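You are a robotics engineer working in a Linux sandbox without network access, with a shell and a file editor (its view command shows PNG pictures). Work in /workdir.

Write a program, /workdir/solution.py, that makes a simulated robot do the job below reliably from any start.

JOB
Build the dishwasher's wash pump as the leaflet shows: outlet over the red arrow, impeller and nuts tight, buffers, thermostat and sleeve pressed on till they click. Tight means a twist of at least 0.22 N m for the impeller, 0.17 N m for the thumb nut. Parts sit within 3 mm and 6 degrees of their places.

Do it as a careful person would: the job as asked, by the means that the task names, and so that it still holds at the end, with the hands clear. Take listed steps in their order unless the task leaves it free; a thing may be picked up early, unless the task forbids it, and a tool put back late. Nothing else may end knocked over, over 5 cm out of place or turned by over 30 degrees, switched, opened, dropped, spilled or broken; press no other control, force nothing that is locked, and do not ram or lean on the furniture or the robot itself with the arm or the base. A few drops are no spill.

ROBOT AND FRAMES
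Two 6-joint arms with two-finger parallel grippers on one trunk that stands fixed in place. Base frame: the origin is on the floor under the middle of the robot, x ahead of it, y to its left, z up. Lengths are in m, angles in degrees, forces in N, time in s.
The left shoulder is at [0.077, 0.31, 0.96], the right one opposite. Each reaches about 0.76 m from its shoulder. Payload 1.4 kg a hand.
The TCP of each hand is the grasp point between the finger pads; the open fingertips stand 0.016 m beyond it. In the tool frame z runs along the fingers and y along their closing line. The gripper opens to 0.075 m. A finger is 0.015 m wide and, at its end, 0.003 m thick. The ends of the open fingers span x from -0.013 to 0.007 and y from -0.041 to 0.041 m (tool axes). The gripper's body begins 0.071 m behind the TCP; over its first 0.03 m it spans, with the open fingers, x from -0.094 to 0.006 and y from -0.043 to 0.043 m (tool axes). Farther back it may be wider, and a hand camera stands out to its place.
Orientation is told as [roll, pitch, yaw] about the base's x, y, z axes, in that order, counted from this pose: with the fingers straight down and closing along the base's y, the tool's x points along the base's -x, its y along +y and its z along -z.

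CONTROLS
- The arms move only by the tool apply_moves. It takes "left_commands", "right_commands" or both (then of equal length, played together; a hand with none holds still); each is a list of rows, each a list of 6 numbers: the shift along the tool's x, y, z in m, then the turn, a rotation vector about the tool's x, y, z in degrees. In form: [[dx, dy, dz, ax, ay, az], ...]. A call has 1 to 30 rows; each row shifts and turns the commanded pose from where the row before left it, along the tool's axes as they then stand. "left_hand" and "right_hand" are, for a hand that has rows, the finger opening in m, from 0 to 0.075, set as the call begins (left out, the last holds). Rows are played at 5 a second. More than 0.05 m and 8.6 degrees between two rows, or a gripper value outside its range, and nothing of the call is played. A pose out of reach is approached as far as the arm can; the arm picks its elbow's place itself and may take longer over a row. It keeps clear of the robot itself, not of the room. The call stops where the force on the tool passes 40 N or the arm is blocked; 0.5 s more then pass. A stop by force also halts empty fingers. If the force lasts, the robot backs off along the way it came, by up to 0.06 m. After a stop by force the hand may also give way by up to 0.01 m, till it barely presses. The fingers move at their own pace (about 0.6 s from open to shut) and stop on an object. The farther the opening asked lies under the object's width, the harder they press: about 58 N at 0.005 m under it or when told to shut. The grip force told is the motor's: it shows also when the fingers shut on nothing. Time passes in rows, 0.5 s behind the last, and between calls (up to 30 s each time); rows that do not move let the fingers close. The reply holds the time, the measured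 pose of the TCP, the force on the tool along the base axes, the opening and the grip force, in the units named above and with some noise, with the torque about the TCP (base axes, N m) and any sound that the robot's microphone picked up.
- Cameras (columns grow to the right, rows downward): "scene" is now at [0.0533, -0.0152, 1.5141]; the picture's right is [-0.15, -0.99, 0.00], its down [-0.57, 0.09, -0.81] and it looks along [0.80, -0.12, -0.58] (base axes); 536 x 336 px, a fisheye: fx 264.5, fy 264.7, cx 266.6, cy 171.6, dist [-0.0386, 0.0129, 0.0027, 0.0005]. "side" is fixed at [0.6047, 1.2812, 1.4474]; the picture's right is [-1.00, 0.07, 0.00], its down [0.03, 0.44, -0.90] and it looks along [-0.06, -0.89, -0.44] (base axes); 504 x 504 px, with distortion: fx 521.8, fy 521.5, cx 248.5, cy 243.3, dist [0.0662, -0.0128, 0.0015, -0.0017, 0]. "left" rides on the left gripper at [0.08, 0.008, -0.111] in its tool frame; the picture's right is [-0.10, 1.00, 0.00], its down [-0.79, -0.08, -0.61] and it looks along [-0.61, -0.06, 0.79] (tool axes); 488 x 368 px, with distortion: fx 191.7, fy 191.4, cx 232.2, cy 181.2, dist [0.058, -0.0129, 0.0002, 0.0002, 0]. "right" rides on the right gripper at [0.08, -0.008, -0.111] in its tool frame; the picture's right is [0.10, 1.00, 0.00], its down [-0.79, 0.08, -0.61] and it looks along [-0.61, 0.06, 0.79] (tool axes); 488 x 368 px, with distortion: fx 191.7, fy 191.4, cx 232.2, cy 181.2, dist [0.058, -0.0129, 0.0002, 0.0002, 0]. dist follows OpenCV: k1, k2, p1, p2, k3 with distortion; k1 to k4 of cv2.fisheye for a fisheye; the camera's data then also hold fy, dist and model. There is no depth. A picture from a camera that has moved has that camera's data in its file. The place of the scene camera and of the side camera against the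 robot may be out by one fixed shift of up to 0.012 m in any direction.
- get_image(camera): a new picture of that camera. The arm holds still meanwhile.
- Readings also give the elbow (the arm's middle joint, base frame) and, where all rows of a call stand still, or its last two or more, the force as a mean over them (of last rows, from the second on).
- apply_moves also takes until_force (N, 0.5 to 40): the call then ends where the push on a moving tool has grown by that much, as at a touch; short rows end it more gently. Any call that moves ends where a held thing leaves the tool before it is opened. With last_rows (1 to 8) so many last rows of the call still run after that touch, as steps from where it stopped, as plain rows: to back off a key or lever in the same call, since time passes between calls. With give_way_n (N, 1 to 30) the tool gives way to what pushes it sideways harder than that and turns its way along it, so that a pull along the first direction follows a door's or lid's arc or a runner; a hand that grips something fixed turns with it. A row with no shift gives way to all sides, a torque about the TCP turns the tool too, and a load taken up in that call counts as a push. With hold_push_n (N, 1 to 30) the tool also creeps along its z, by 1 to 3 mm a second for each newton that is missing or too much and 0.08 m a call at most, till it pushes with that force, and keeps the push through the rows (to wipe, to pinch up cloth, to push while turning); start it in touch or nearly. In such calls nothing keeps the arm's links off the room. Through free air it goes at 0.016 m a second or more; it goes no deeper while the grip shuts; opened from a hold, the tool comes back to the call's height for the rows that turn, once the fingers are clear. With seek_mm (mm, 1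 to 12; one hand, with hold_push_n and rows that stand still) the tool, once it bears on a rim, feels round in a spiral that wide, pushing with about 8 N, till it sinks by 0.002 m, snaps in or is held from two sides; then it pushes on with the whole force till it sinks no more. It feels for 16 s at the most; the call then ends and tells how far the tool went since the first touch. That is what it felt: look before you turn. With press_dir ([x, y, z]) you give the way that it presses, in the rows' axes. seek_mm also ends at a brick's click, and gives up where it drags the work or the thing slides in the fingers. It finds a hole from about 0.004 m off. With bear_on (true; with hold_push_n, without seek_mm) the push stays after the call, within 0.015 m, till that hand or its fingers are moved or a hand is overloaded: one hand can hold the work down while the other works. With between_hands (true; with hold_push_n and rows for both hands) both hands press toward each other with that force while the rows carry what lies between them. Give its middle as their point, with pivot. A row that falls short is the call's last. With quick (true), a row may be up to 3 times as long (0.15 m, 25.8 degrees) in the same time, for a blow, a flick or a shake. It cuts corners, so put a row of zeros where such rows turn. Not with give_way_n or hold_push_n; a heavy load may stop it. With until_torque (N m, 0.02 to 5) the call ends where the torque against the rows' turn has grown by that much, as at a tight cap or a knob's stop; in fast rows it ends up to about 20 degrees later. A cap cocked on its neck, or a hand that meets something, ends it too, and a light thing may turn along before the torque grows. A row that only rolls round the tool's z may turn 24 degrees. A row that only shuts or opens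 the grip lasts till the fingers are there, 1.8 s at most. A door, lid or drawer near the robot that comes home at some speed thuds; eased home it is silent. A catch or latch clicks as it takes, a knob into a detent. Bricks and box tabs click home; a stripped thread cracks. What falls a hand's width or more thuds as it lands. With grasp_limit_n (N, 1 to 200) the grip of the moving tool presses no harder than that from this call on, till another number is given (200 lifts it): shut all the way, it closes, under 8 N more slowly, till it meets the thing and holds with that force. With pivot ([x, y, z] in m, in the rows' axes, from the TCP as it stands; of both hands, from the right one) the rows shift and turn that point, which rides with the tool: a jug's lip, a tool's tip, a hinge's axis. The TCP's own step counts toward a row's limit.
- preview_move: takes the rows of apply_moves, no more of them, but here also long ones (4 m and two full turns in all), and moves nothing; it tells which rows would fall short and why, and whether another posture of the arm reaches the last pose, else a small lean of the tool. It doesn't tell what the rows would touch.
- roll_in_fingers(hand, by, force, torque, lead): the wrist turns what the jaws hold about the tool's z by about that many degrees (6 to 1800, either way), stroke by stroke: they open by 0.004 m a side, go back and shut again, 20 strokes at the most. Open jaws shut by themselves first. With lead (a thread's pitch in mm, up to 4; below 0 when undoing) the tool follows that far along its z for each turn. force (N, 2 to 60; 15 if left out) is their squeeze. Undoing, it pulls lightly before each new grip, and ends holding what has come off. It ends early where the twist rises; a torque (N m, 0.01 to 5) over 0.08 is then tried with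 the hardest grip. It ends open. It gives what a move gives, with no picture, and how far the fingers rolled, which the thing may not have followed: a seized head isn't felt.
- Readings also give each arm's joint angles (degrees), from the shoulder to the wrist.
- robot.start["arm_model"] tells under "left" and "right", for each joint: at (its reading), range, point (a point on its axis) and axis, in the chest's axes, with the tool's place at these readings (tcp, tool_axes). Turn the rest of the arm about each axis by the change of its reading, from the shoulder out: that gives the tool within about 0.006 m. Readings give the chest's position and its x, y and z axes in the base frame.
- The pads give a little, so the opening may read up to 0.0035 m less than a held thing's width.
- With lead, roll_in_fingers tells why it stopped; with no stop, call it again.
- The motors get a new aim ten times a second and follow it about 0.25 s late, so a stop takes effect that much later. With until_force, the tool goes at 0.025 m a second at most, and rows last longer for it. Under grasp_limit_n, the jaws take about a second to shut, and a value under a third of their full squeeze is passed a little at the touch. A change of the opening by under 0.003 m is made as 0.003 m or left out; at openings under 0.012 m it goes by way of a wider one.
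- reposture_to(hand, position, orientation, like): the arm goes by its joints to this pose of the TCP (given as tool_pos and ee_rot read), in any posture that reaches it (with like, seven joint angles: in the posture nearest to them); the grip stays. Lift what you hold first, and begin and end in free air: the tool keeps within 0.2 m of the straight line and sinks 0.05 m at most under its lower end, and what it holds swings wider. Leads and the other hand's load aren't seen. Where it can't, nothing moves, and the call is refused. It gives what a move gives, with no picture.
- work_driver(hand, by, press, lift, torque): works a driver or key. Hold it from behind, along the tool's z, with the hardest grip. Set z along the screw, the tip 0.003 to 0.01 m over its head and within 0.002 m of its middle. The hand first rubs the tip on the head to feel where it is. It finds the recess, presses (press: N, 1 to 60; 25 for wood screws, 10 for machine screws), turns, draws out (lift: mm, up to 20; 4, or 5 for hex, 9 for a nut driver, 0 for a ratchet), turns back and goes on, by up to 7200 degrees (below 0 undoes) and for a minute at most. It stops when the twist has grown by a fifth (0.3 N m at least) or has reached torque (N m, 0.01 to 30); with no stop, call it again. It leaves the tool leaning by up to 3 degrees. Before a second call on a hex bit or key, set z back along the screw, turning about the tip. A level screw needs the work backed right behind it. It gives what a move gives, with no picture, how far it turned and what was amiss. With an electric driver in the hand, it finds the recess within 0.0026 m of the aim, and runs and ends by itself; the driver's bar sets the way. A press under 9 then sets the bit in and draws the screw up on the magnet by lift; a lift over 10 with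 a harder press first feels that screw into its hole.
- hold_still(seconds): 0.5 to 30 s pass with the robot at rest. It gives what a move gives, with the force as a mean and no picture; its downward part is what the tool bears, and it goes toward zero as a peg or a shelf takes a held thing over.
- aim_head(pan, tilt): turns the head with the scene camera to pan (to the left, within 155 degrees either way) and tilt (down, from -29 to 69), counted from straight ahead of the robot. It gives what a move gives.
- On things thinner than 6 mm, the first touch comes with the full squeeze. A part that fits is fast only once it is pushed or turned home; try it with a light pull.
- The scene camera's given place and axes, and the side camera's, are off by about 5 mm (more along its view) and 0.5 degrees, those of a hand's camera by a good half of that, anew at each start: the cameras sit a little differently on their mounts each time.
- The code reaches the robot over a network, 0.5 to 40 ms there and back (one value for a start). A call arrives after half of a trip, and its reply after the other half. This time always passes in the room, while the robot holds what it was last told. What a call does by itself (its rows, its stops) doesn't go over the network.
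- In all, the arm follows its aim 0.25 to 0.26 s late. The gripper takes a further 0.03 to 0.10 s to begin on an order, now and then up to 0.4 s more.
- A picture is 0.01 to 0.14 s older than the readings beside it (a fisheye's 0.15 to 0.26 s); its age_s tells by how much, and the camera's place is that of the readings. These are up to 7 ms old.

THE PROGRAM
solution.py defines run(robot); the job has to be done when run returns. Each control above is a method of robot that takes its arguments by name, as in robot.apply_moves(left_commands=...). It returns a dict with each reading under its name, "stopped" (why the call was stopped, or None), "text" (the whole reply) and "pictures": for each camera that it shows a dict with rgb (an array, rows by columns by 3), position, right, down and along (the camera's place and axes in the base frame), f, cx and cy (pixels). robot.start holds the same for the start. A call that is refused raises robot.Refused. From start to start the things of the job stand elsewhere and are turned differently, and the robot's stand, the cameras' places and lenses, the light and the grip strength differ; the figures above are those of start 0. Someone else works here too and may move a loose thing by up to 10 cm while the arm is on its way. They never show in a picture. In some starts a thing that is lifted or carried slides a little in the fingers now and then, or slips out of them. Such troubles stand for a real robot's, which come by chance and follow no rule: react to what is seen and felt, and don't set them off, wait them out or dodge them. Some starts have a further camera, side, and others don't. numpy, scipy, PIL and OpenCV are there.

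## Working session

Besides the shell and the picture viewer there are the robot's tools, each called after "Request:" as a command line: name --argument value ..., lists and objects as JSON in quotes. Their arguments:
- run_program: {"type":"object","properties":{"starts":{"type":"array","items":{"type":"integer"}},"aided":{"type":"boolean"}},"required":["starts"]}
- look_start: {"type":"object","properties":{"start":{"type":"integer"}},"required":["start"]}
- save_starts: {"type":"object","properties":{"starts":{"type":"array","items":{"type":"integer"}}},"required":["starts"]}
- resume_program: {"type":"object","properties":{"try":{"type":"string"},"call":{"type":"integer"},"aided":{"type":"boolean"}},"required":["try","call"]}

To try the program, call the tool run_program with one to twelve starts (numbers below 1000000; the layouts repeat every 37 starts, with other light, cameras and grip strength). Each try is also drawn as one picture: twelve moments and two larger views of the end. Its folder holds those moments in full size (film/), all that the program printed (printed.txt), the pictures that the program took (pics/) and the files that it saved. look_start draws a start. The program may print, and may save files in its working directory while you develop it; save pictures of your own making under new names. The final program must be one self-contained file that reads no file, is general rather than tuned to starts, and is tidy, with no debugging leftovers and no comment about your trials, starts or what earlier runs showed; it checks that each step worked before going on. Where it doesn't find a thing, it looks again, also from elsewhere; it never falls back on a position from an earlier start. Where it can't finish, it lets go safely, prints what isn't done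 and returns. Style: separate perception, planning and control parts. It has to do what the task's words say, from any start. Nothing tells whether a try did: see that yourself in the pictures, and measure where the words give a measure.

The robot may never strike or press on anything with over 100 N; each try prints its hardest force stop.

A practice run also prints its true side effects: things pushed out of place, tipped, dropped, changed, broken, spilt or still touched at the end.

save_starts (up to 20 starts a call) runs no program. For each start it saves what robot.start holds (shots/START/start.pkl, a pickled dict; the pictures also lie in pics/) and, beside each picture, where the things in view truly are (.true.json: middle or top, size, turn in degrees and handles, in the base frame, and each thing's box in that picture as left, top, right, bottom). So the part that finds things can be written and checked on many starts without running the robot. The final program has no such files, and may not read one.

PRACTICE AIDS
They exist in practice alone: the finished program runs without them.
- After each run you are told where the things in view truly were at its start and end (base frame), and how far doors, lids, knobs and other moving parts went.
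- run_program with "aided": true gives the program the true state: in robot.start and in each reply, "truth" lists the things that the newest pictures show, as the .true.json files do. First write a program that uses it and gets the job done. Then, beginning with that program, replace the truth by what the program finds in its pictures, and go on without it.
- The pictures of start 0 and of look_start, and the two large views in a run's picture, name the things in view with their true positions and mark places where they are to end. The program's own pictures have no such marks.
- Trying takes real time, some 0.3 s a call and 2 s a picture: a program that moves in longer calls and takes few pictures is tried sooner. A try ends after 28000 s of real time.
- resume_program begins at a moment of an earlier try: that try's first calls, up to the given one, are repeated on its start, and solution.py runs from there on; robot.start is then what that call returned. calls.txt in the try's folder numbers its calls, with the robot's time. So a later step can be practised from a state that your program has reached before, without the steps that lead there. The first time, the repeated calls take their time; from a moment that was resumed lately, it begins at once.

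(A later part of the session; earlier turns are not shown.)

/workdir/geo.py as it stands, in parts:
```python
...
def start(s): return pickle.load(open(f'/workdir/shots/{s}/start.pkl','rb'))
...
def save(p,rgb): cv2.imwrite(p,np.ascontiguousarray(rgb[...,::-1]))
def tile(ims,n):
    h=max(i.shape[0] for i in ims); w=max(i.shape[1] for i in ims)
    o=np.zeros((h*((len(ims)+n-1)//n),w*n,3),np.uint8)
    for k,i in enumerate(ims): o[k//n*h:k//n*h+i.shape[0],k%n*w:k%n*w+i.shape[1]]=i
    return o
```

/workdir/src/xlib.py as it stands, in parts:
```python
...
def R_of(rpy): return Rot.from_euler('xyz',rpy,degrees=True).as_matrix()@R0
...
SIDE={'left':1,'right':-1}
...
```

View /workdir/v/a.png

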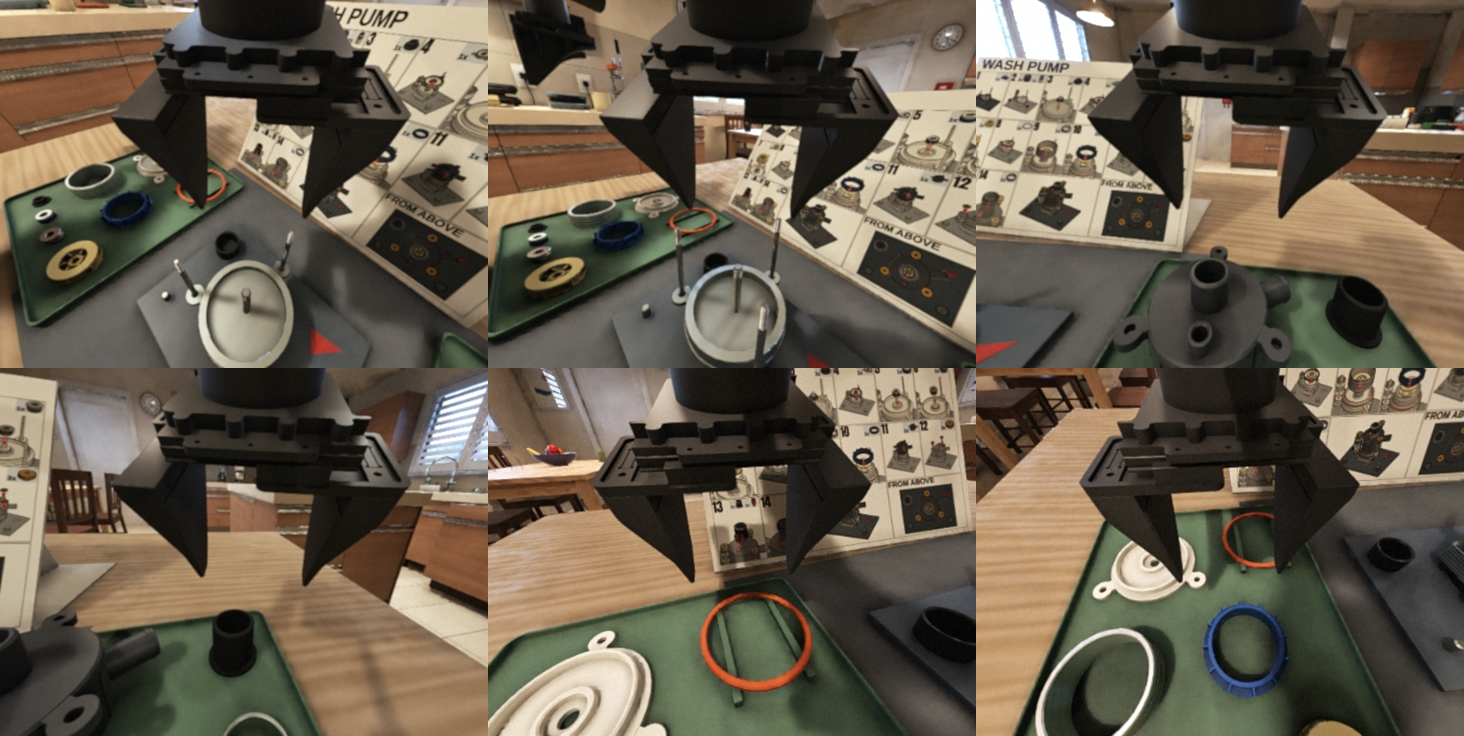

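```bash
cd /workdir; python df3.py 2>&1 | tail -12; tail -30 runs/006_start1/printed.txt; python -c "
from geo import *
exec(open('src/xlib.py').read())
np.set_printoptions(precision=6)
for s in (0,1,2):
  st=start(s)
  for h in ('left','right'):
    c=st['pictures'][h];R=R_of(st[h+'_ee_rot']);print(c['position'],c['along'],st[h+'_tool_pos'],R.T@(c['position']-st[h+'_tool_pos']),R.T@c['along'],R.T@c['right'])
print(st.keys())
"; cat shots/1/pics/000_scene.true.json | head -c 900
```

```text
+base left 18 cost 142 rms [0.6 1.  0.5] [0.17 0.19 0.17]
   off [ 0.2  0.1 -0.2  2.  -0.6 -1.6] cam [ 3.7 -1.4 -3.7] [-0.2 -0.   0. ] g [-0.    0.06  0.02  0.84  0.51 -0.04] b [ 0.  0.  0. -0. -0. -0.] base [ 8.3  0.6 -2.7] [ 0.1 -1.   0. ]
+base right 14 cost 61 rms [0.6 0.6 0.4] [0.13 0.15 0.2 ]
   off [-0.2 -0.7 -0.6 -1.5 -0.1 -0. ] cam [-2.  -1.5 -1.3] [-0.   0.1  0. ] g [-0.    0.07  0.07  0.55 -0.12 -0.02] b [ 0. -0.  0.  0. -0.  0.] base [-7.7  1.  -0.4] [ 0.2 -0.1 -0. ]
all left 18 cost 76 rms [0.5 0.8 0.4] [0.17 0.13 0.12]
   off [ 0.2 -0.2  0.2  2.3 -0.7 -1.6] cam [ 3.4 -1.8 -3.5] [-0.1 -0.   0.1] g [-0.    0.11 -0.13  0.57  0.27 -0.01] b [-0.16 -0.06  0.06 -0.03 -0.12 -0.08] base [ 7.5  0.9 -3.6] [ 0.2 -1.1  0. ]
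all right 14 cost 25 rms [0.5 0.5 0.4] [0.1  0.14 0.07]
   off [-0.1  0.  -1.1 -1.5 -0.1  0. ] cam [-2.3 -1.4 -3.4] [-0.   0.1  0. ] g [0.   0.03 0.09 0.28 0.08 0.01] b [-0.18 -0.01  0.01 -0.01 -0.09 -0.09] base [-8.8  0.5 -1.1] [ 0.3 -0.1 -0. ]
[[-0.  10.6  4.8 -0.  -0.  -0. ]
 [-0.  10.8  4.7 -0.   0.  -0. ]
 [-0.  10.7  4.7 -0.1  0.1  0. ]
 [-0.   9.1  4.8 -0.   0.1  0. ]]
pull [ 14.1 -50.3   5.4] [0.9, -32.5, -45.5] [12.7, -4.6, 0.1]
pull [ 18.5 -48.6   5.2] [0.3, -33.9, -45.7] [10.9, -5.9, -0.6]
pull [ 22.5 -46.    5.4] [0.0, -34.9, -46.0] [11.7, -7.7, -1.0]
pull [ 25.9 -43.    5.7] [-0.4, -35.8, -45.8] [12.5, -7.8, -0.2]
pull [ 29.4 -39.    5.7] [-0.9, -36.3, -45.4] [13.2, -8.4, 0.0]
pull [ 31.7 -34.3   6. ] [-1.5, -36.7, -44.7] [12.1, -8.4, 0.2]
press 0.769 [0.1823, -0.297, 0.9111] [1.4, -25.6, -59.4] [-0.5, 1.6, 0.1] [-0.02, -0.08, -0.01] [ 54.7 -79.7  39.9  56.  -28.1 -81.1]
press 0.763 [0.1822, -0.2971, 0.9111] [1.3, -25.6, -59.4] [1.0, 2.4, 0.4] [0.0, -0.07, -0.05] [ 54.7 -80.5  39.6  57.1 -28.1 -81.1]
press 0.757 [0.1822, -0.2971, 0.911] [1.3, -25.6, -59.4] [0.5, 2.4, 0.6] [0.01, -0.03, -0.03] [ 54.7 -81.3  39.5  58.1 -28.1 -81.1]
press 0.751 [0.1821, -0.2971, 0.9109] [1.3, -25.6, -59.4] [0.3, 1.5, 1.1] [0.02, -0.03, 0.01] [ 54.7 -82.2  39.3  59.2 -28.1 -81.2]
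press 0.745 [0.182, -0.2972, 0.9109] [1.3, -25.6, -59.4] [0.7, 1.7, 0.5] [0.0, -0.06, 0.0] [ 54.7 -83.2  39.2  60.2 -28.1 -81.1]
press 0.739 [0.182, -0.2972, 0.9108] [1.3, -25.6, -59.4] [0.2, 1.3, 1.5] [-0.02, -0.09, -0.03] [ 54.7 -84.1  39.2  61.2 -28.1 -81.1]
press 0.733 [0.1819, -0.2972, 0.9108] [1.3, -25.6, -59.4] [0.7, 1.1, 1.4] [0.02, -0.08, -0.02] [ 54.7 -85.1  39.1  62.3 -28.1 -81.1]
press 0.727 [0.1819, -0.2972, 0.9107] [1.2, -25.5, -59.4] [0.7, 2.2, 1.1] [0.01, -0.05, -0.04] [ 54.6 -85.9  39.   63.3 -28.  -81.1]
press 0.721 [0.1818, -0.2973, 0.9107] [1.2, -25.5, -59.4] [0.1, 1.1, 0.2] [0.0, -0.11, 0.0] [ 54.5 -86.9  39.   64.2 -28.  -81. ]
press 0.715 [0.1819, -0.2973, 0.9108] [1.2, -25.5, -59.4] [-0.4, 1.4, 0.6] [-0.01, -0.08, 0.0] [ 54.5 -87.9  39.   65.2 -28.  -81. ]
press 0.709 [0.1818, -0.2973, 0.9108] [1.2, -25.5, -59.4] [-0.6, 1.5, 0.7] [-0.04, -0.08, -0.04] [ 54.5 -88.9  39.1  66.2 -28.  -81. ]
press 0.703 [0.1817, -0.2974, 0.9107] [1.2, -25.5, -59.4] [0.1, 0.7, 0.4] [-0.03, -0.08, -0.07] [ 54.5 -90.   39.2  67.1 -28.  -81. ]
press 0.769 [0.3387, -0.3824, 0.8849] [0.8, -39.8, -53.9] [-0.4, 0.5, 1.7] [-0.01, 0.06, 0.0] [ 21.7 -67.7  66.5  11.3 -29.5 -42.1]
press 0.763 [0.3388, -0.382, 0.8786] [0.8, -39.8, -53.8] [-0.7, 0.4, 1.8] [0.06, 0.05, 0.05] [ 21.7 -67.7  67.4  10.4 -29.5 -42.1]
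press 0.757 [0.3381, -0.3818, 0.8725] [0.7, -39.7, -53.7] [-1.0, 0.0, 0.9] [0.04, 0.04, 0.05] [ 21.8 -67.7  68.3   9.6 -29.4 -42.1]
press 0.751 [0.3384, -0.3827, 0.8667] [0.8, -39.9, -53.9] [-0.7, 0.3, 1.7] [0.06, 0.06, -0.03] [ 21.6 -67.6  69.2   8.4 -29.5 -42. ]
press 0.745 [0.3386, -0.3822, 0.8607] [0.7, -39.8, -53.8] [-0.2, -0.2, 1.5] [0.06, 0.02, -0.02] [ 21.7 -67.3  69.9   7.6 -29.5 -42.1]
press 0.739 [0.3388, -0.382, 0.8551] [0.7, -39.8, -53.7] [0.3, -0.4, 1.3] [0.02, 0.09, 0.01] [ 21.8 -67.1  70.6   6.7 -29.5 -42.1]
press 0.733 [0.3387, -0.3822, 0.8487] [0.7, -39.8, -53.8] [0.4, -0.7, 1.8] [0.05, 0.06, 0.02] [ 21.7 -66.8  71.5   5.5 -29.5 -42.1]
press 0.727 [0.3385, -0.3832, 0.8428] [0.7, -39.8, -53.9] [0.6, 0.7, 2.1] [0.03, 0.05, -0.02] [ 21.5 -66.5  72.4   4.3 -29.5 -42. ]
press 0.721 [0.3382, -0.3821, 0.8375] [0.6, -39.8, -53.7] [-0.2, 0.3, 2.5] [0.0, 0.07, 0.01] [ 21.8 -66.4  73.2   3.5 -29.6 -42.1]
press 0.715 [0.3384, -0.3825, 0.831] [0.6, -39.8, -53.7] [0.4, 0.5, 1.2] [0.05, 0.07, -0.02] [ 21.7 -65.9  74.1   2.1 -29.5 -42. ]
press 0.709 [0.3377, -0.382, 0.8244] [0.5, -39.7, -53.6] [0.0, -0.1, 1.9] [0.06, 0.07, 0.04] [ 21.8 -65.5  75.    0.8 -29.5 -42.1]
press 0.703 [0.3383, -0.3825, 0.8189] [0.6, -39.8, -53.7] [1.0, -0.5, 1.1] [0.02, 0.09, 0.01] [ 21.7 -65.1  75.8  -0.5 -29.5 -42. ]
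[0.1929 0.4612 1.1133] [ 0.6059 -0.0516 -0.7939] [0.272, 0.4551, 1.0012] [ 0.07948   0.007214 -0.111765] [-0.608577 -0.059565  0.791291] [-0.098305  0.995174 -0.000759]
[ 0.206  -0.1793  1.1157] [ 0.5958  0.0548 -0.8012] [0.2835, -0.1715, 1.0033] [ 0.079296 -0.008364 -0.111099] [-0.60859   0.058587  0.791257] [0.096459 0.995261 0.000431]
[0.2248 0.3087 1.1137] [ 0.6116 -0.0597 -0.7889] [0.306, 0.3011, 1.0022] [ 0.080874  0.007671 -0.111732] [-0.60934  -0.059882  0.790633] [-0.09664   0.995298  0.000986]
[ 0.1772 -0.3066  1.1134] [ 0.6089  0.0665 -0.7905] [0.2579, -0.2973, 1.0025] [ 0.080732 -0.008244 -0.11096 ] [-0.609128  0.058854  0.79093 ] [0.097327 0.995264 0.000848]
[0.2177 0.4099 1.1141] [ 0.6055 -0.0489 -0.7943] [0.2978, 0.4042, 1.0018] [ 0.080656  0.007291 -0.111809] [-0.609386 -0.060351  0.790531] [-0.097165  0.995348  0.001114]
[ 0.2064 -0.2788  1.1136] [ 0.6131  0.0656 -0.7872] [0.2875, -0.2698, 1.0033] [ 0.080521 -0.008227 -0.110783] [-0.60897   0.06008   0.790838] [ 0.098065  0.995225 -0.000066]
dict_keys(['stopped', 'text', 'clock', 'left_tool_pos', 'left_ee_rot', 'left_ft_force', 'left_torque', 'left_grip_width', 'left_finger_force', 'left_joint angles', 'left_elbow', 'right_tool_pos', 'right_ee_rot', 'right_ft_force', 'right_torque', 'right_grip_width', 'right_finger_force', 'right_joint angles', 'right_elbow', 'chest position', 'chest axes', 'head pan, tilt', 'pictures', 'arm_model'])
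{"time_s": 0.0, "things": [{"name": "wash motor", "centre": [0.42, -0.08, 0.804], "size": [0.22, 0.16, 0.128], "yaw": -90.0, "tilt": 0, "foot_top_z": [0.74, 0.868], "box": [219, 237, 300, 303]}, {"name": "slinger ring", "centre": [0.295, 0.3, 0.748], "size": [0.024, 0.024, 0.009], "yaw": -90.0, "tilt": 0, "foot_top_z": [0.744, 0.753], "box": [138, 318, 147, 327]}, {"name": "seal plate", "centre": [0.498, 0.265, 0.751], "size": [0.116, 0.112, 0.014], "yaw": -90.0, "tilt": 0, "foot_top_z": [0.744, 0.758], "box": [133, 250, 170, 284]}, {"name": "seal seat", "centre": [0.295, 0.25, 0.75], "size": [0.021, 0.021, 0.012], "yaw": -90.0, "tilt": 0, "foot_top_z": [0.744, 0.756], "box": [153, 318, 162, 326]}, {"name": "spring seal", "centre": [0.295, 0.198, 0.751], "size": [0.023, 0.023, 0.014], "yaw": -90.0, "tilt": 0, "foot_top_z": [0.744, 0.758], "box": [168, 316, 178, 325]}, {"name": "housing g
```

```bash
cd /workdir; python -c "
from geo import *
ims=[]
for s in (0,2,3,5,8,11,14,17,20,23,26,29):
  st=start(s); ims.append(st['pictures']['right']['rgb'][::-1,::-1])
save('v/a.png',tile(ims,4))
"
```

```text
(no output)
```

View /workdir/v/a.png

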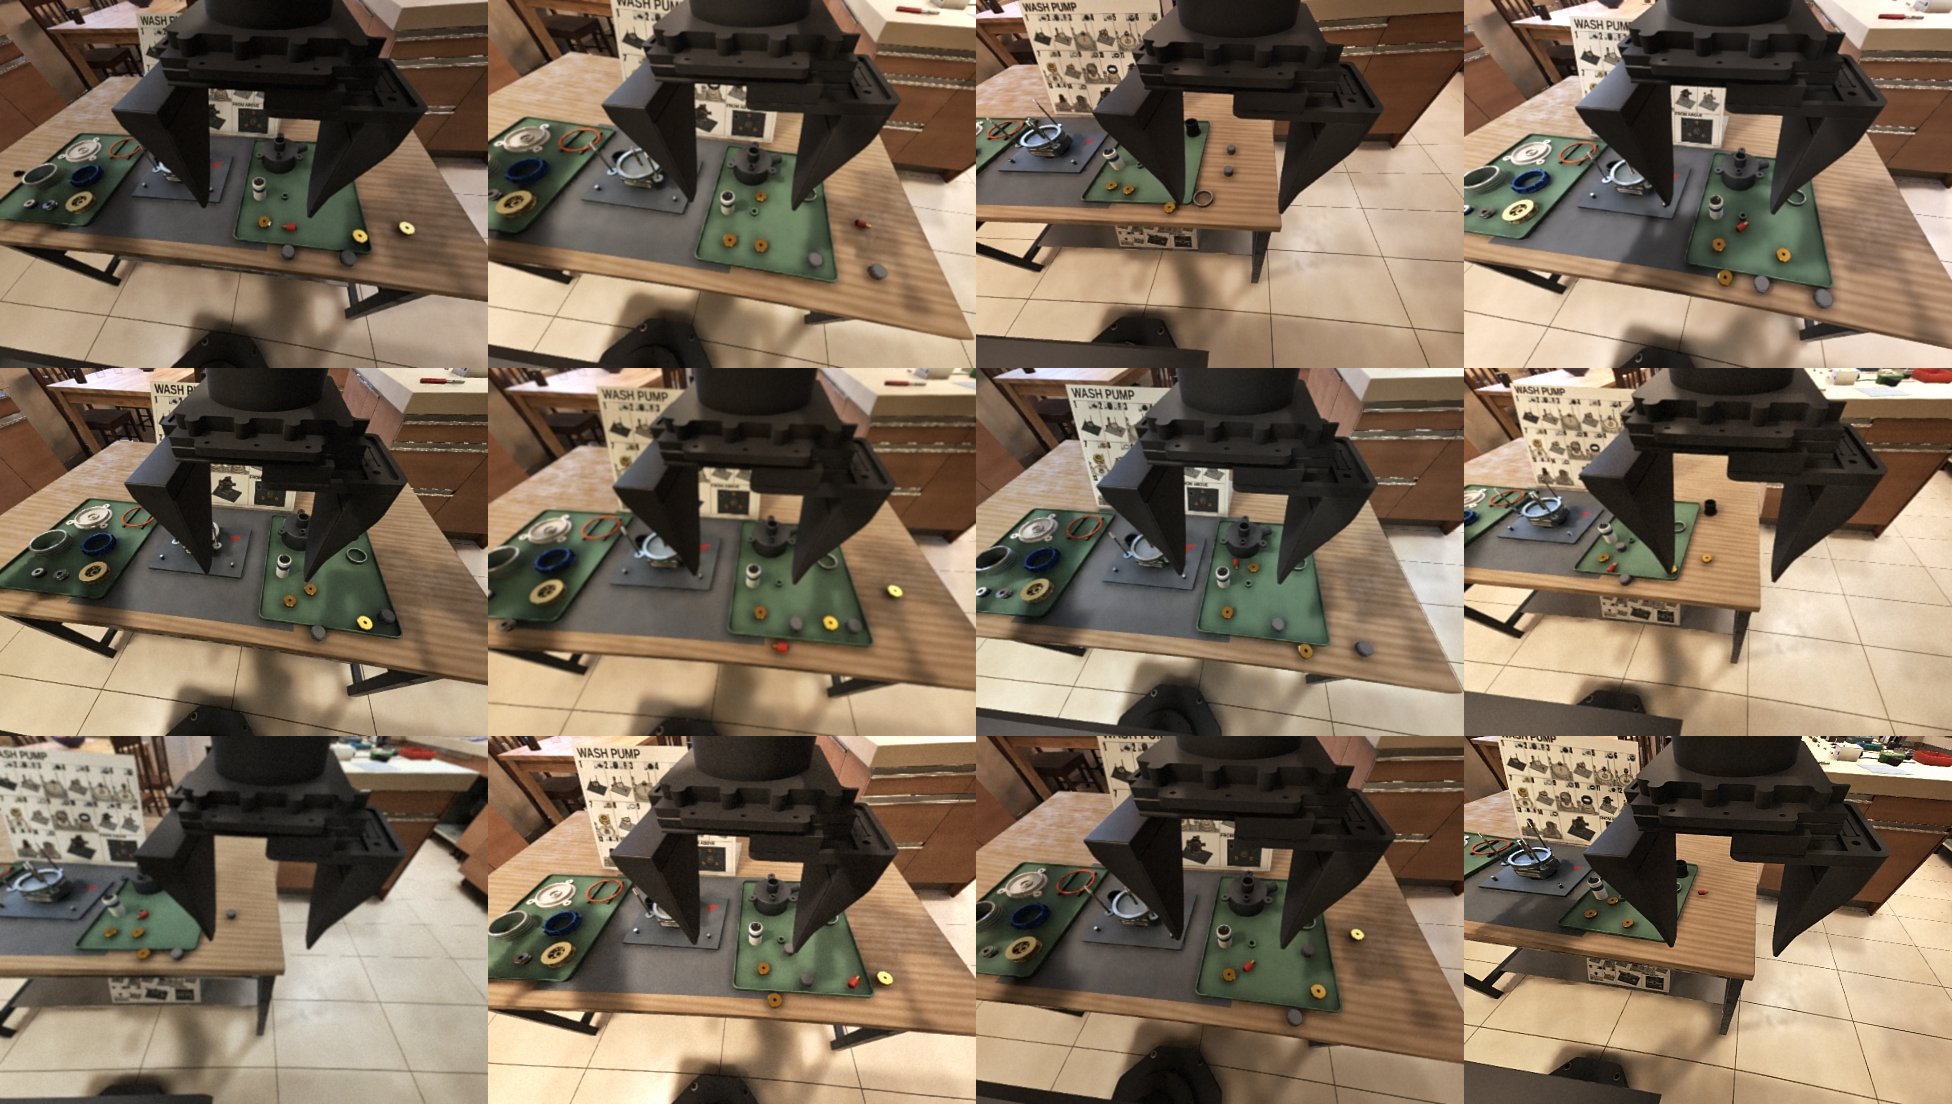

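```bash
cd /workdir; cat > m1.py <<'E'
from geo import *
exec(open('src/xlib.py').read())
np.set_printoptions(precision=4)
L=pickle.load(open('runs/005_start1/log.pkl','rb'))
for h in SIDE:
    M=[]
    for l in L:
        if 'pic' in l and l['h']==h:
            c=l['pic'];R=R_of(l['r'][h+'_ee_rot']);M.append(np.r_[R.T@(c['position']-l['r'][h+'_tool_pos'])*1000,R.T@c['along'],R.T@c['right']])
    print(h,np.mean(M,0),np.std(M,0))
    M=[];ims=[]
    for s in range(40):
        st=start(s);c=st['pictures'][h];R=R_of(st[h+'_ee_rot']);M.append(np.r_[R.T@(c['position']-st[h+'_tool_pos'])*1000,R.T@c['along'],R.T@c['right']]);ims.append(c['rgb'])
    print(h,np.mean(M,0),np.std(M,0))
    # align on the gripper and average
    g=[cv2.GaussianBlur((i.max(2)<60).astype(np.float32),(0,0),1) for i in ims]
    save(f'v/{h}.png',cv2.resize(np.mean(ims,0).astype(np.uint8)[::-1,::-1][:240,90:450],None,fx=3,fy=3))
save('v/a.png',np.vstack([cv2.imread(f'v/{h}.png')[...,::-1] for h in SIDE]))
E
python m1.py
```

```text
left [  80.4369    7.2512 -111.967    -0.6092   -0.06      0.7908   -0.0968    0.9953    0.001 ] [0.3345 0.1949 0.2455 0.0007 0.0008 0.0006 0.0005 0.0001 0.0008]
left [  79.9638    7.7864 -111.7009   -0.6093   -0.0598    0.7907   -0.0974    0.9952    0.0001] [0.5893 0.5298 0.1536 0.0008 0.0009 0.0006 0.001  0.0001 0.0009]
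right [  80.778    -8.0188 -111.4419   -0.6089    0.0594    0.791     0.0979    0.9952    0.0007] [0.256  0.4292 0.383  0.0007 0.0007 0.0005 0.0006 0.0001 0.0007]
right [  79.9411   -7.8997 -111.0603   -0.6092    0.0595    0.7908    0.0975    0.9952    0.0003] [0.4666 0.5339 0.1724 0.0008 0.001  0.0006 0.001  0.0001 0.0008]
```

View /workdir/v/a.png

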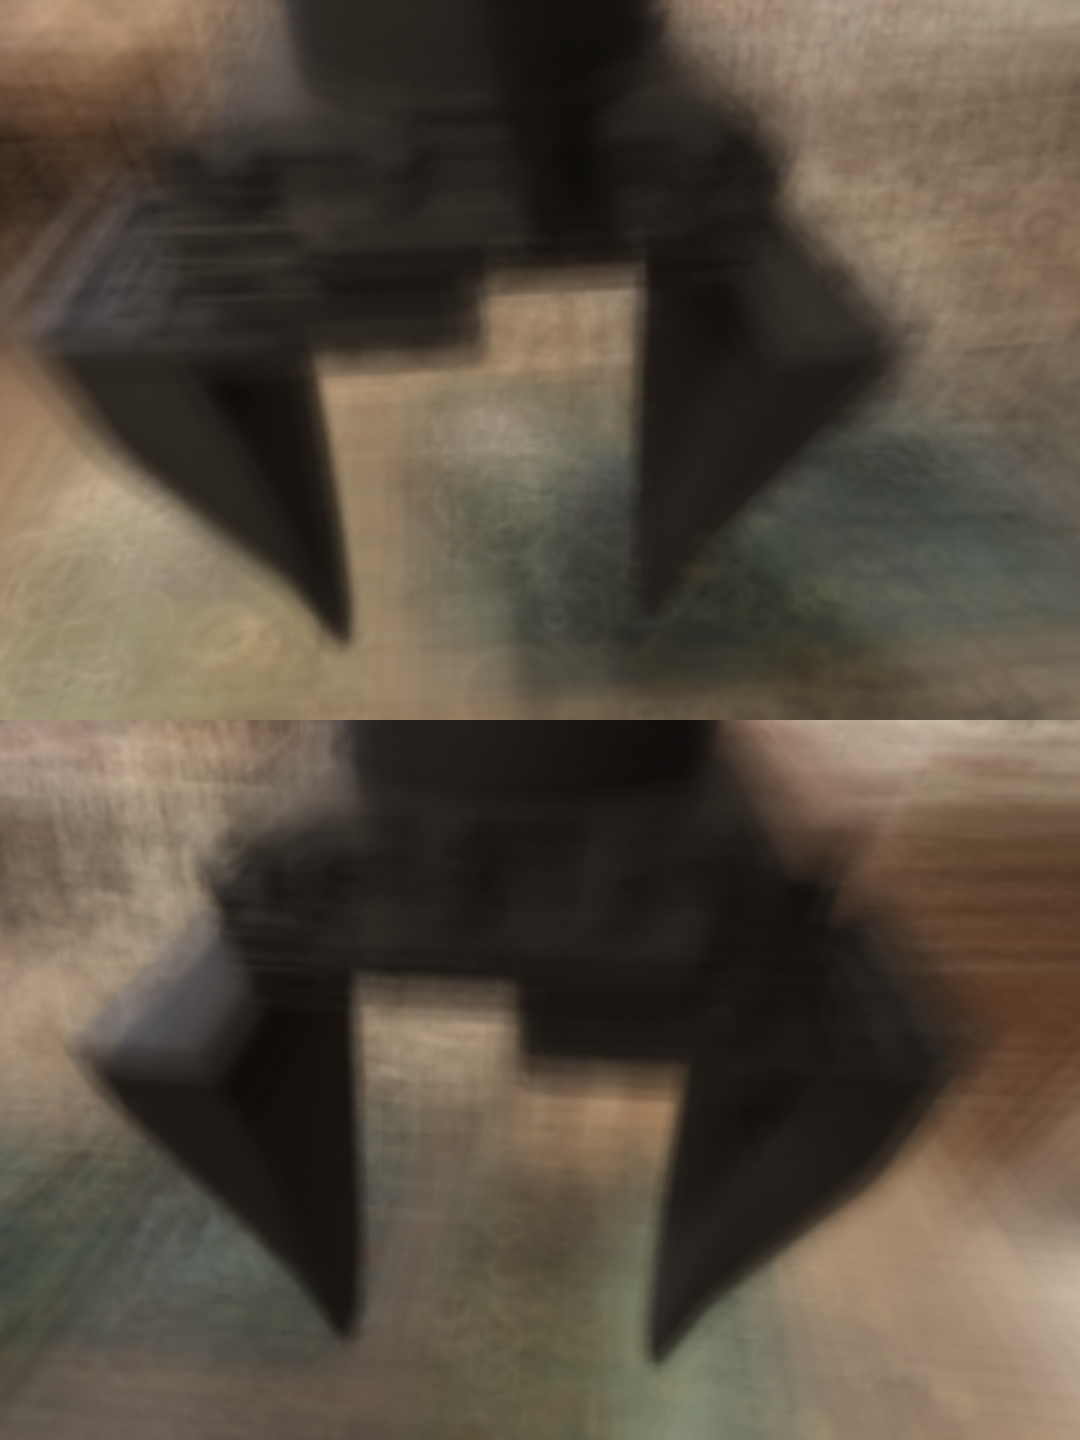

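```bash
cd /workdir; df -h . /tmp | cat; cat > m2.py <<'E'
from geo import *
np.set_printoptions(precision=1,suppress=True)
c=start(0)['pictures']['left'];K=np.array([[c['f'],0,c['cx']],[0,c['fy'],c['cy']],[0,0,1]])
al=np.array([-.6093,-.0597,.7907]);ri=np.array([-.0974,.9952,0]);R=np.c_[ri,np.cross(al,ri),al];C=np.array([80,7.85,-111.4])
def bp(p,ax,val):
    u=np.array([[487-(90+(p[0]-1)/3),367-(p[1]-1)/3]]);d=R@np.r_[cv2.undistortPoints(u[None],K,np.array(c['dist']))[0,0],1];return C+d*(val-C[ax])/d[ax]
for p in((345,643),(352,620),(345,540),(330,440),(315,360)): print('in+',bp(p,1,37.5))
for p in((335,640),(300,595),(270,565),(200,510),(130,460),(45,350)): print('out+',bp(p,0,6.5))
for p in((648,618),(638,590),(636,450),(642,280)): print('in-',bp(p,1,-37.5))
for p in((658,608),(700,545),(800,450),(895,345)): print('out-',bp(p,0,6.5))
E
python m2.py
python -c "
from geo import *
L=pickle.load(open('runs/006_start1/log.pkl','rb'));P=[l for l in L if 'pic' in l and l['tag']=='finger']
ims=[cv2.resize((255*(P[i]['pic']['rgb'][::-1,::-1][90:230,110:400]/255.)**.5).astype(np.uint8),None,fx=3,fy=3,interpolation=cv2.INTER_CUBIC) for i in (0,2,4,5)]
P=[l for l in L if 'pic' in l and l['tag']=='gripper']
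ims+=[cv2.resize((255*(P[i]['pic']['rgb'][::-1,::-1][210:350,110:400]/255.)**.5).astype(np.uint8),None,fx=3,fy=3,interpolation=cv2.INTER_CUBIC) for i in (2,5)]
save('v/a.png',tile(ims,2))"
```

```text
Filesystem      Size  Used Avail Use% Mounted on
/dev/vda        252G  1.6G   80G   2% /
/dev/vda        252G  1.6G   80G   2% /
in+ [ 6.9 37.5 12.6]
in+ [-3.3 37.5 18.4]
in+ [-19.3  37.5   4.6]
in+ [-33.4  37.5 -16.9]
in+ [-41.   37.5 -33.9]
out+ [ 6.5 39.7 11.4]
out+ [ 6.5 42.7 -8.5]
out+ [  6.5  45.6 -19.5]
out+ [  6.5  52.3 -36.3]
out+ [  6.5  57.9 -48.3]
out+ [  6.5  58.9 -67.3]
in- [  7.6 -37.5  11.7]
in- [ -1.6 -37.5  12.6]
in- [-25.2 -37.5 -14.5]
in- [-45.8 -37.5 -46.1]
out- [  6.5 -39.8   9.1]
out- [  6.5 -43.3 -15.2]
out- [  6.5 -54.  -40.8]
out- [  6.5 -59.6 -60.8]
```

View /workdir/v/a.png

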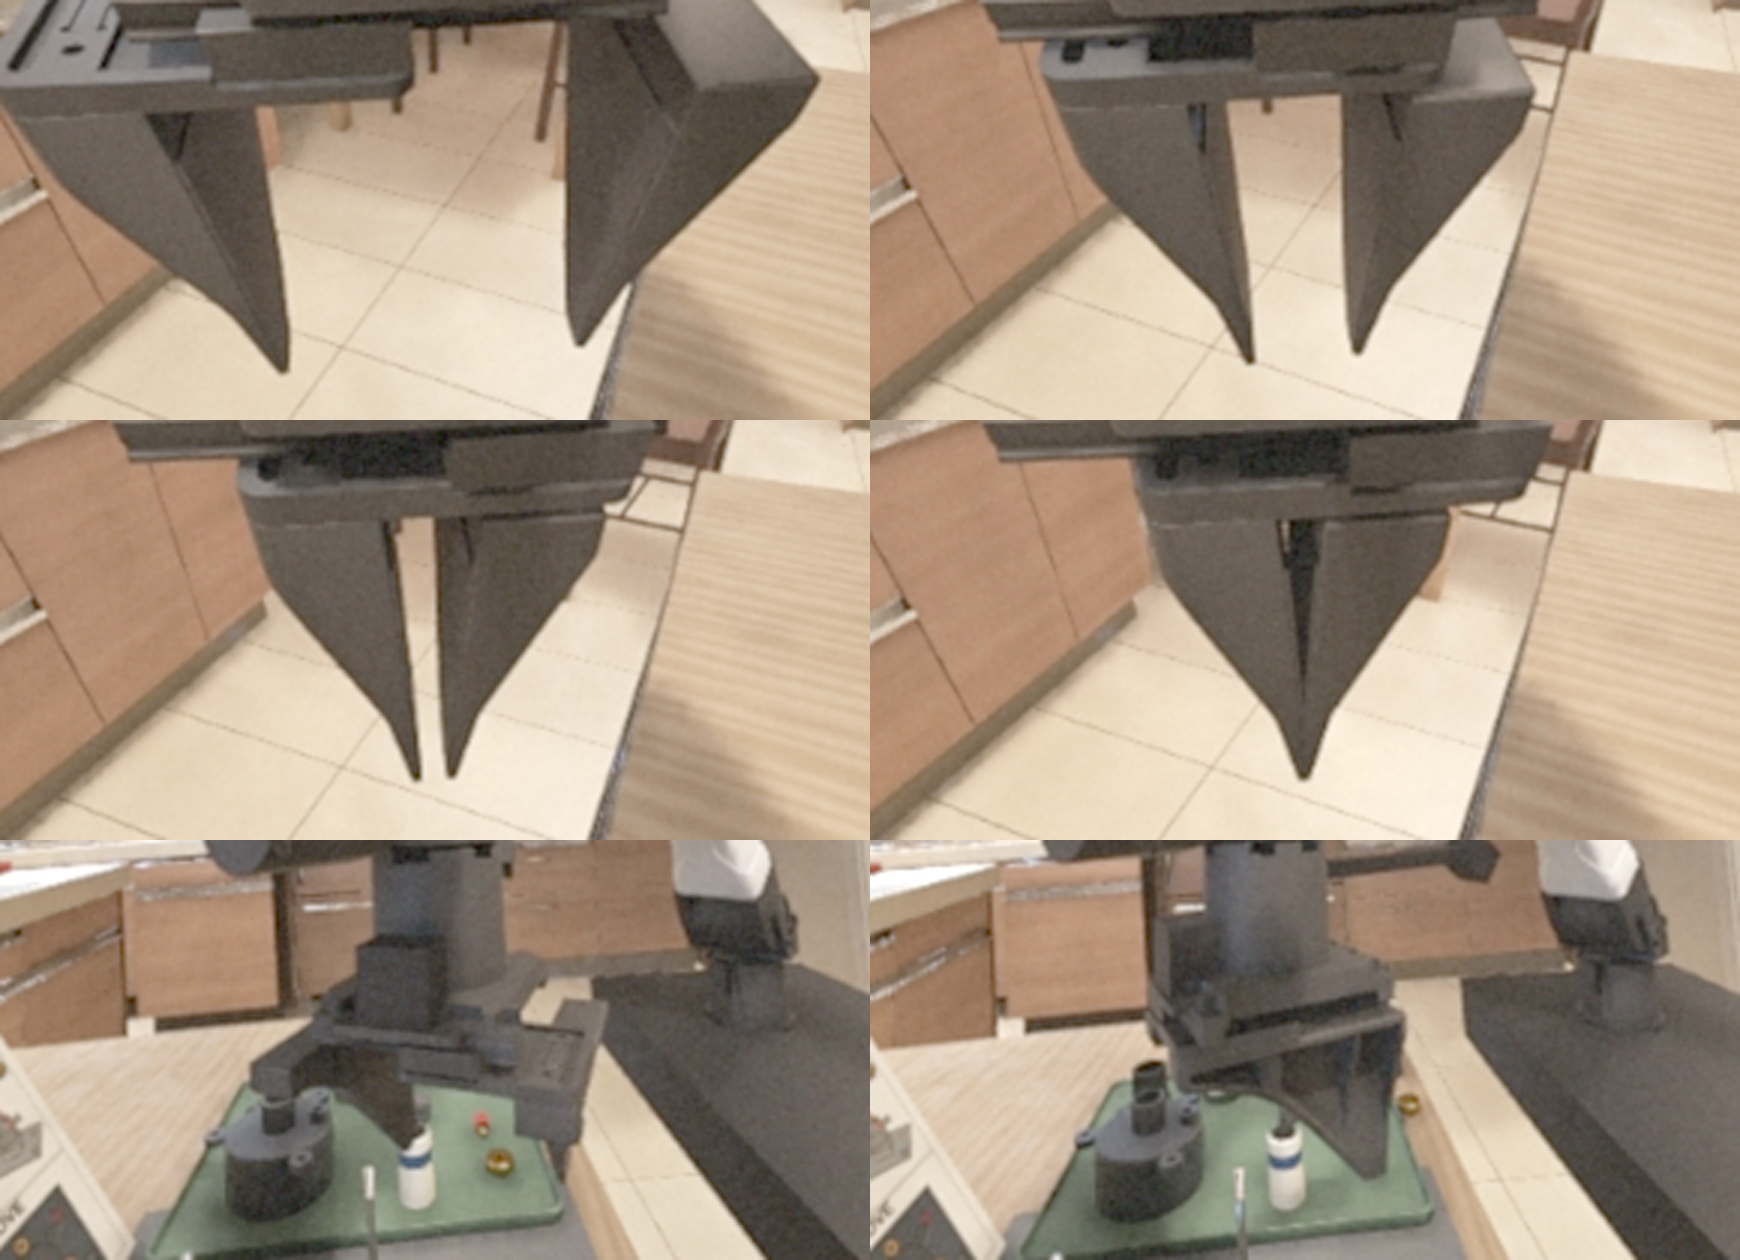

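```bash
cd /workdir/src; cat > a_geometry.py <<'E'
"""Assembles the dishwasher's wash pump with two arms.

Lengths are in mm and angles in radians, except where a name or a comment says degrees.
Poses are 4 x 4 matrices; a twist is (shift of the origin, turn).

Parts of the file: geometry, models, perception, planning, control, skills, the job.
"""
import itertools
from collections import namedtuple

import cv2
import numpy as np
from scipy.spatial import ConvexHull
from scipy.spatial.transform import Rotation

# =============================================================================================
# Geometry and kinematics
# =============================================================================================

DEG = np.pi / 180
X, Y, Z = np.eye(3)
SIGN = {'left': 1, 'right': -1}
OTHER = {'left': 'right', 'right': 'left'}
FINGERS_DOWN = np.diag([-1., 1., -1.])
JOINT_AXES = (Z, Y, Y, Y, X, Z)
LINKS = np.array([(20, 0, 0), (0, 0, 264), (245, 0, 60), (0, 0, -74), (0, 0, 0), (-44, 0, -166.3)])
JOINT_LOW = np.array([-130, -85, -60, -176, -86, -116]) * DEG
JOINT_HIGH = np.array([130, 100, 84, -3, 86, 116]) * DEG
STRETCH = 507.0  # from the shoulder to the wrist, with the elbow still a little bent


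class Trouble(Exception):
    """A step did not work out."""


def norm(vectors):
    return np.sqrt(np.sum(np.square(vectors), axis=-1))


def skew(v):
    return np.array([[0, -v[2], v[1]], [v[2], 0, -v[0]], [-v[1], v[0], 0]])


def rotation(vector):
    return cv2.Rodrigues(np.array(vector, float))[0]


def rotation_vector(matrix):
    return Rotation.from_matrix(matrix).as_rotvec()


def pose(place=(0, 0, 0), axes=None):
    result = np.eye(4)
    result[:3, 3] = place
    if axes is not None:
        result[:3, :3] = axes
    return result


def turned(vector):
    return pose(axes=rotation(vector))


def inverse(a):
    return pose(-a[:3, :3].T @ a[:3, 3], a[:3, :3].T)


def transform(a, points):
    return np.asarray(points, float) @ a[:3, :3].T + a[:3, 3]


def raised(a, height):
    return pose(Z * height) @ a


def between(a, b, share):
    turn = rotation_vector(b[:3, :3] @ a[:3, :3].T)
    return pose(a[:3, 3] + share * (b[:3, 3] - a[:3, 3]), rotation(turn * share) @ a[:3, :3])


def difference(goal, a):
    """Shift and turn that bring pose a to the goal."""
    return np.r_[goal[:3, 3] - a[:3, 3], rotation_vector(goal[:3, :3] @ a[:3, :3].T)]


def twist_at(point):
    """Matrix that expresses a twist as the shift of the given point and the turn."""
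    result = np.eye(6)
    result[:3, 3:] = -skew(point)
    return result


def wrap(angle):
    return (angle + np.pi) % (2 * np.pi) - np.pi


def polar(radius, angle, height=0.):
    angle = np.asarray(angle, float)
    return np.stack([radius * np.cos(angle), radius * np.sin(angle), height + 0 * angle], -1)


def bearing(vector):
    return np.arctan2(vector[1], vector[0])


def tilt_of(a):
    return np.arccos(np.clip(a[2, 2], -1, 1))


def hand_axes(heading, lean):
    """Tool axes for fingers that point down and lean forward, toward the heading."""
    return rotation(Z * heading) @ rotation(-Y * lean) @ FINGERS_DOWN


def shoulder(side):
    return np.array([60., 300. * SIGN[side], 960.])


def chain(side, q):
    """Tool pose, joint places and joint axes for joint angles q."""
    place, axes = shoulder(side), np.eye(3)
    places, directions = np.empty((6, 3)), np.empty((6, 3))
    for k in range(6):
        places[k], directions[k] = place, axes @ JOINT_AXES[k]
        axes = axes @ rotation(JOINT_AXES[k] * q[k])
        place = place + axes @ LINKS[k]
    return pose(place, axes @ FINGERS_DOWN), places, directions


def forward(side, q):
    return chain(side, q)[0]


def jacobian(side, q, point=None):
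    """Shift of a point that rides with the tool (the TCP if none), and turn, for each joint."""
    tool, places, directions = chain(side, q)
    point = tool[:3, 3] if point is None else point
    return np.vstack([np.cross(directions, point - places).T, directions.T])


def solve_joints(side, tool):
    """Joint angles for a tool pose, and how far it lies inside the arm's range (about mm)."""
    axes = tool[:3, :3] @ FINGERS_DOWN
    wrist = tool[:3, 3] - axes @ LINKS[5] - shoulder(side)
    swing = bearing(wrist)
    axes = rotation(-Z * swing) @ axes
    pitch, sway = np.arctan2(axes[0, 2], axes[2, 2]), -np.arcsin(np.clip(axes[1, 2], -1, 1))
    roll = bearing((rotation(Y * pitch) @ rotation(X * sway)).T @ axes[:, 0])
    out = np.hypot(*wrist[:2]) - LINKS[0, 0] - LINKS[3, 2] * np.sin(pitch)
    up = wrist[2] - LINKS[3, 2] * np.cos(pitch)
    upper, lower, span = norm(LINKS[1]), norm(LINKS[2]), np.hypot(out, up)
    bend = np.arccos(np.clip((span ** 2 - upper ** 2 - lower ** 2) / (2 * upper * lower), -1, 1))
    lift = np.arctan2(out, up) - np.arctan2(lower * np.sin(bend), upper + lower * np.cos(bend))
    elbow = bend - np.arctan2(LINKS[2, 0], LINKS[2, 2])
    q = np.array([swing, lift, elbow, pitch - lift - elbow, sway, roll])
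    return q, min(STRETCH - span, np.min(np.minimum(q - JOINT_LOW, JOINT_HIGH - q)) / DEG)


def gravity_torques(side, q):
    """Rough torques (N m) that the arm's own weight puts on its joints."""
    tool, places, directions = chain(side, q)
    masses = ((1, (places[1] + places[2]) / 2, 1.0), (2, (places[2] + places[3]) / 2, 0.9),
              (2, places[3], 0.4), (5, transform(tool, (-30, 0, -130)), 1.1))
    torques = np.zeros(6)
    for last, centre, kilograms in masses:
        arm = centre - places[:last + 1]
        axes = directions[:last + 1]
        torques[:last + 1] += kilograms * 9.81e-3 * (arm[:, 0] * axes[:, 1] - arm[:, 1] * axes[:, 0])
    return torques


def reported_tool(reply, side):
    axes = Rotation.from_euler('xyz', reply[side + '_ee_rot'], degrees=True).as_matrix()
    return pose(np.multiply(reply[side + '_tool_pos'], 1000), axes @ FINGERS_DOWN)


def reported_camera(picture):
    axes = np.column_stack([picture['right'], picture['down'], picture['along']])
    return pose(np.multiply(picture['position'], 1000), Rotation.from_matrix(axes).as_matrix())


E
cd ..; python -c "
import pickle
st=pickle.load(open('shots/0/start.pkl','rb'))
for j in st['arm_model']['left']['joints'] if 'joints' in st['arm_model']['left'] else [st['arm_model']['left']]: print(j)
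for j in st['arm_model']['right']['joints'] if 'joints' in st['arm_model']['right'] else [st['arm_model']['right']]: print(j)
"; cat tab.py | head -30
```

```text
{'at': [-30.96, 5.87, 0.0, 93.6, 80.4, 90.53, -30.87], 'range': [[-148.0, 173.0], [-88.0, 118.0], [0.0, 0.0], [2.0, 175.0], [-88.0, 88.0], [2.0, 178.0], [-118.0, 118.0]], 'point': [[0.06, 0.3, -0.0409], [0.0772, 0.3103, 0.0], [0.0772, 0.3103, 0.0], [0.1003, 0.3242, 0.2626], [0.316, 0.4535, 0.2815], [0.35, 0.474, 0.2076], [0.316, 0.454, 0.1722]], 'axis': [[0.0, 0.0, -1.0], [-0.5144, 0.8576, 0.0], [0.0, 0.0, 0.0], [-0.5144, 0.8576, 0.0], [-0.5144, 0.8576, 0.0], [0.8576, 0.5144, 0.0022], [0.0029, -0.009, 1.0]], 'slides': [False, False, False, False, False, False, False], 'tcp': [0.2717, 0.4551, 0.0413], 'tool_axes': [[-1.0, -0.0016, 0.0028], [-0.0016, 1.0, 0.009], [-0.0029, 0.009, -1.0]]}
{'at': [25.76, 6.52, 0.0, 92.55, 81.96, 90.11, 25.47], 'range': [[-148.0, 173.0], [-88.0, 118.0], [0.0, 0.0], [2.0, 175.0], [-88.0, 88.0], [2.0, 178.0], [-118.0, 118.0]], 'point': [[0.06, -0.3, -0.0409], [0.078, -0.2913, 0.0], [0.078, -0.2913, 0.0], [0.105, -0.2783, 0.2623], [0.3314, -0.169, 0.283], [0.3658, -0.1524, 0.2083], [0.3297, -0.1699, 0.1737]], 'axis': [[0.0, 0.0, 1.0], [-0.4346, 0.9006, 0.0], [0.0, 0.0, 0.0], [-0.4346, 0.9006, 0.0], [-0.4346, 0.9006, 0.0], [-0.9005, -0.4346, 0.0178], [-0.0152, -0.0095, -0.9998]], 'slides': [False, False, False, False, False, False, False], 'tcp': [0.2837, -0.1714, 0.0434], 'tool_axes': [[-0.9999, -0.0049, 0.0152], [-0.0051, 0.9999, -0.0094], [-0.0152, -0.0095, -0.9998]]}
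import json,glob,collections
import numpy as np
allp=collections.defaultdict(list)
for s in range(40):
    th={}
    for f in glob.glob(f'shots/{s}/pics/*.true.json'):
        for t in json.load(open(f))['things']:
            th[(t['name'],tuple(t['centre']))]=t
    m=[t for t in th.values() if t['name']=='wash motor'][0]
    print(s,len(glob.glob(f'shots/{s}/pics/*.true.json')),m['centre'],m['yaw'],m['foot_top_z'],len(th))
    for t in th.values():
        allp[t['name']].append((s,round(t['centre'][0]-m['centre'][0],3),round(t['centre'][1]-m['centre'][1],3),t['foot_top_z'][0],t['yaw'],t['tilt'],tuple(t['size'])))
for n,l in allp.items():
    c=collections.Counter([x[1:6] for x in l])
    print(n,len(l),set(x[6] for x in l))
    print('   ',c.most_common(3))
    a=np.array([x[1:6] for x in l]); print('    min',a.min(0),'max',a.max(0), 'distinct',len(c))
```

```bash
cd /workdir; python -c "
from geo import *
L=pickle.load(open('runs/005_start1/log.pkl','rb'));P=[l for l in L if 'pic' in l]
print([(i,l['tag']) for i,l in enumerate(P)][15:])
def cr(i,b,f=3): return cv2.resize((255*(P[i]['pic']['rgb'][::-1,::-1][b[1]:b[3],b[0]:b[2]]/255.)**.7).astype(np.uint8),None,fx=f,fy=f,interpolation=cv2.INTER_CUBIC)
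save('v/a.png',tile([cr(i,(100,200,420,368),2) for i in (27,28,29,30,33,34,35,36,37,44,45,47,51,53,55)],3))
"
```

```text
[(15, 'motor'), (16, 'motor'), (17, 'motor'), (18, 'motor'), (19, 'motor'), (20, 'motor'), (21, 'motor'), (22, 'motor'), (23, 'motor'), (24, 'housing'), (25, 'housing'), (26, 'housing'), (27, 'housing'), (28, 'housing'), (29, 'housing'), (30, 'sleeve'), (31, 'sleeve'), (32, 'sleeve'), (33, 'cap'), (34, 'cap'), (35, 'cap'), (36, 'nut'), (37, 'nut'), (38, 'motor'), (39, 'motor'), (40, 'motor'), (41, 'gasket'), (42, 'gasket'), (43, 'gasket'), (44, 'plate'), (45, 'plate'), (46, 'plate'), (47, 'tube'), (48, 'tube'), (49, 'guide'), (50, 'guide'), (51, 'guide'), (52, 'imp'), (53, 'imp'), (54, 'small'), (55, 'small'), (56, '')]
```

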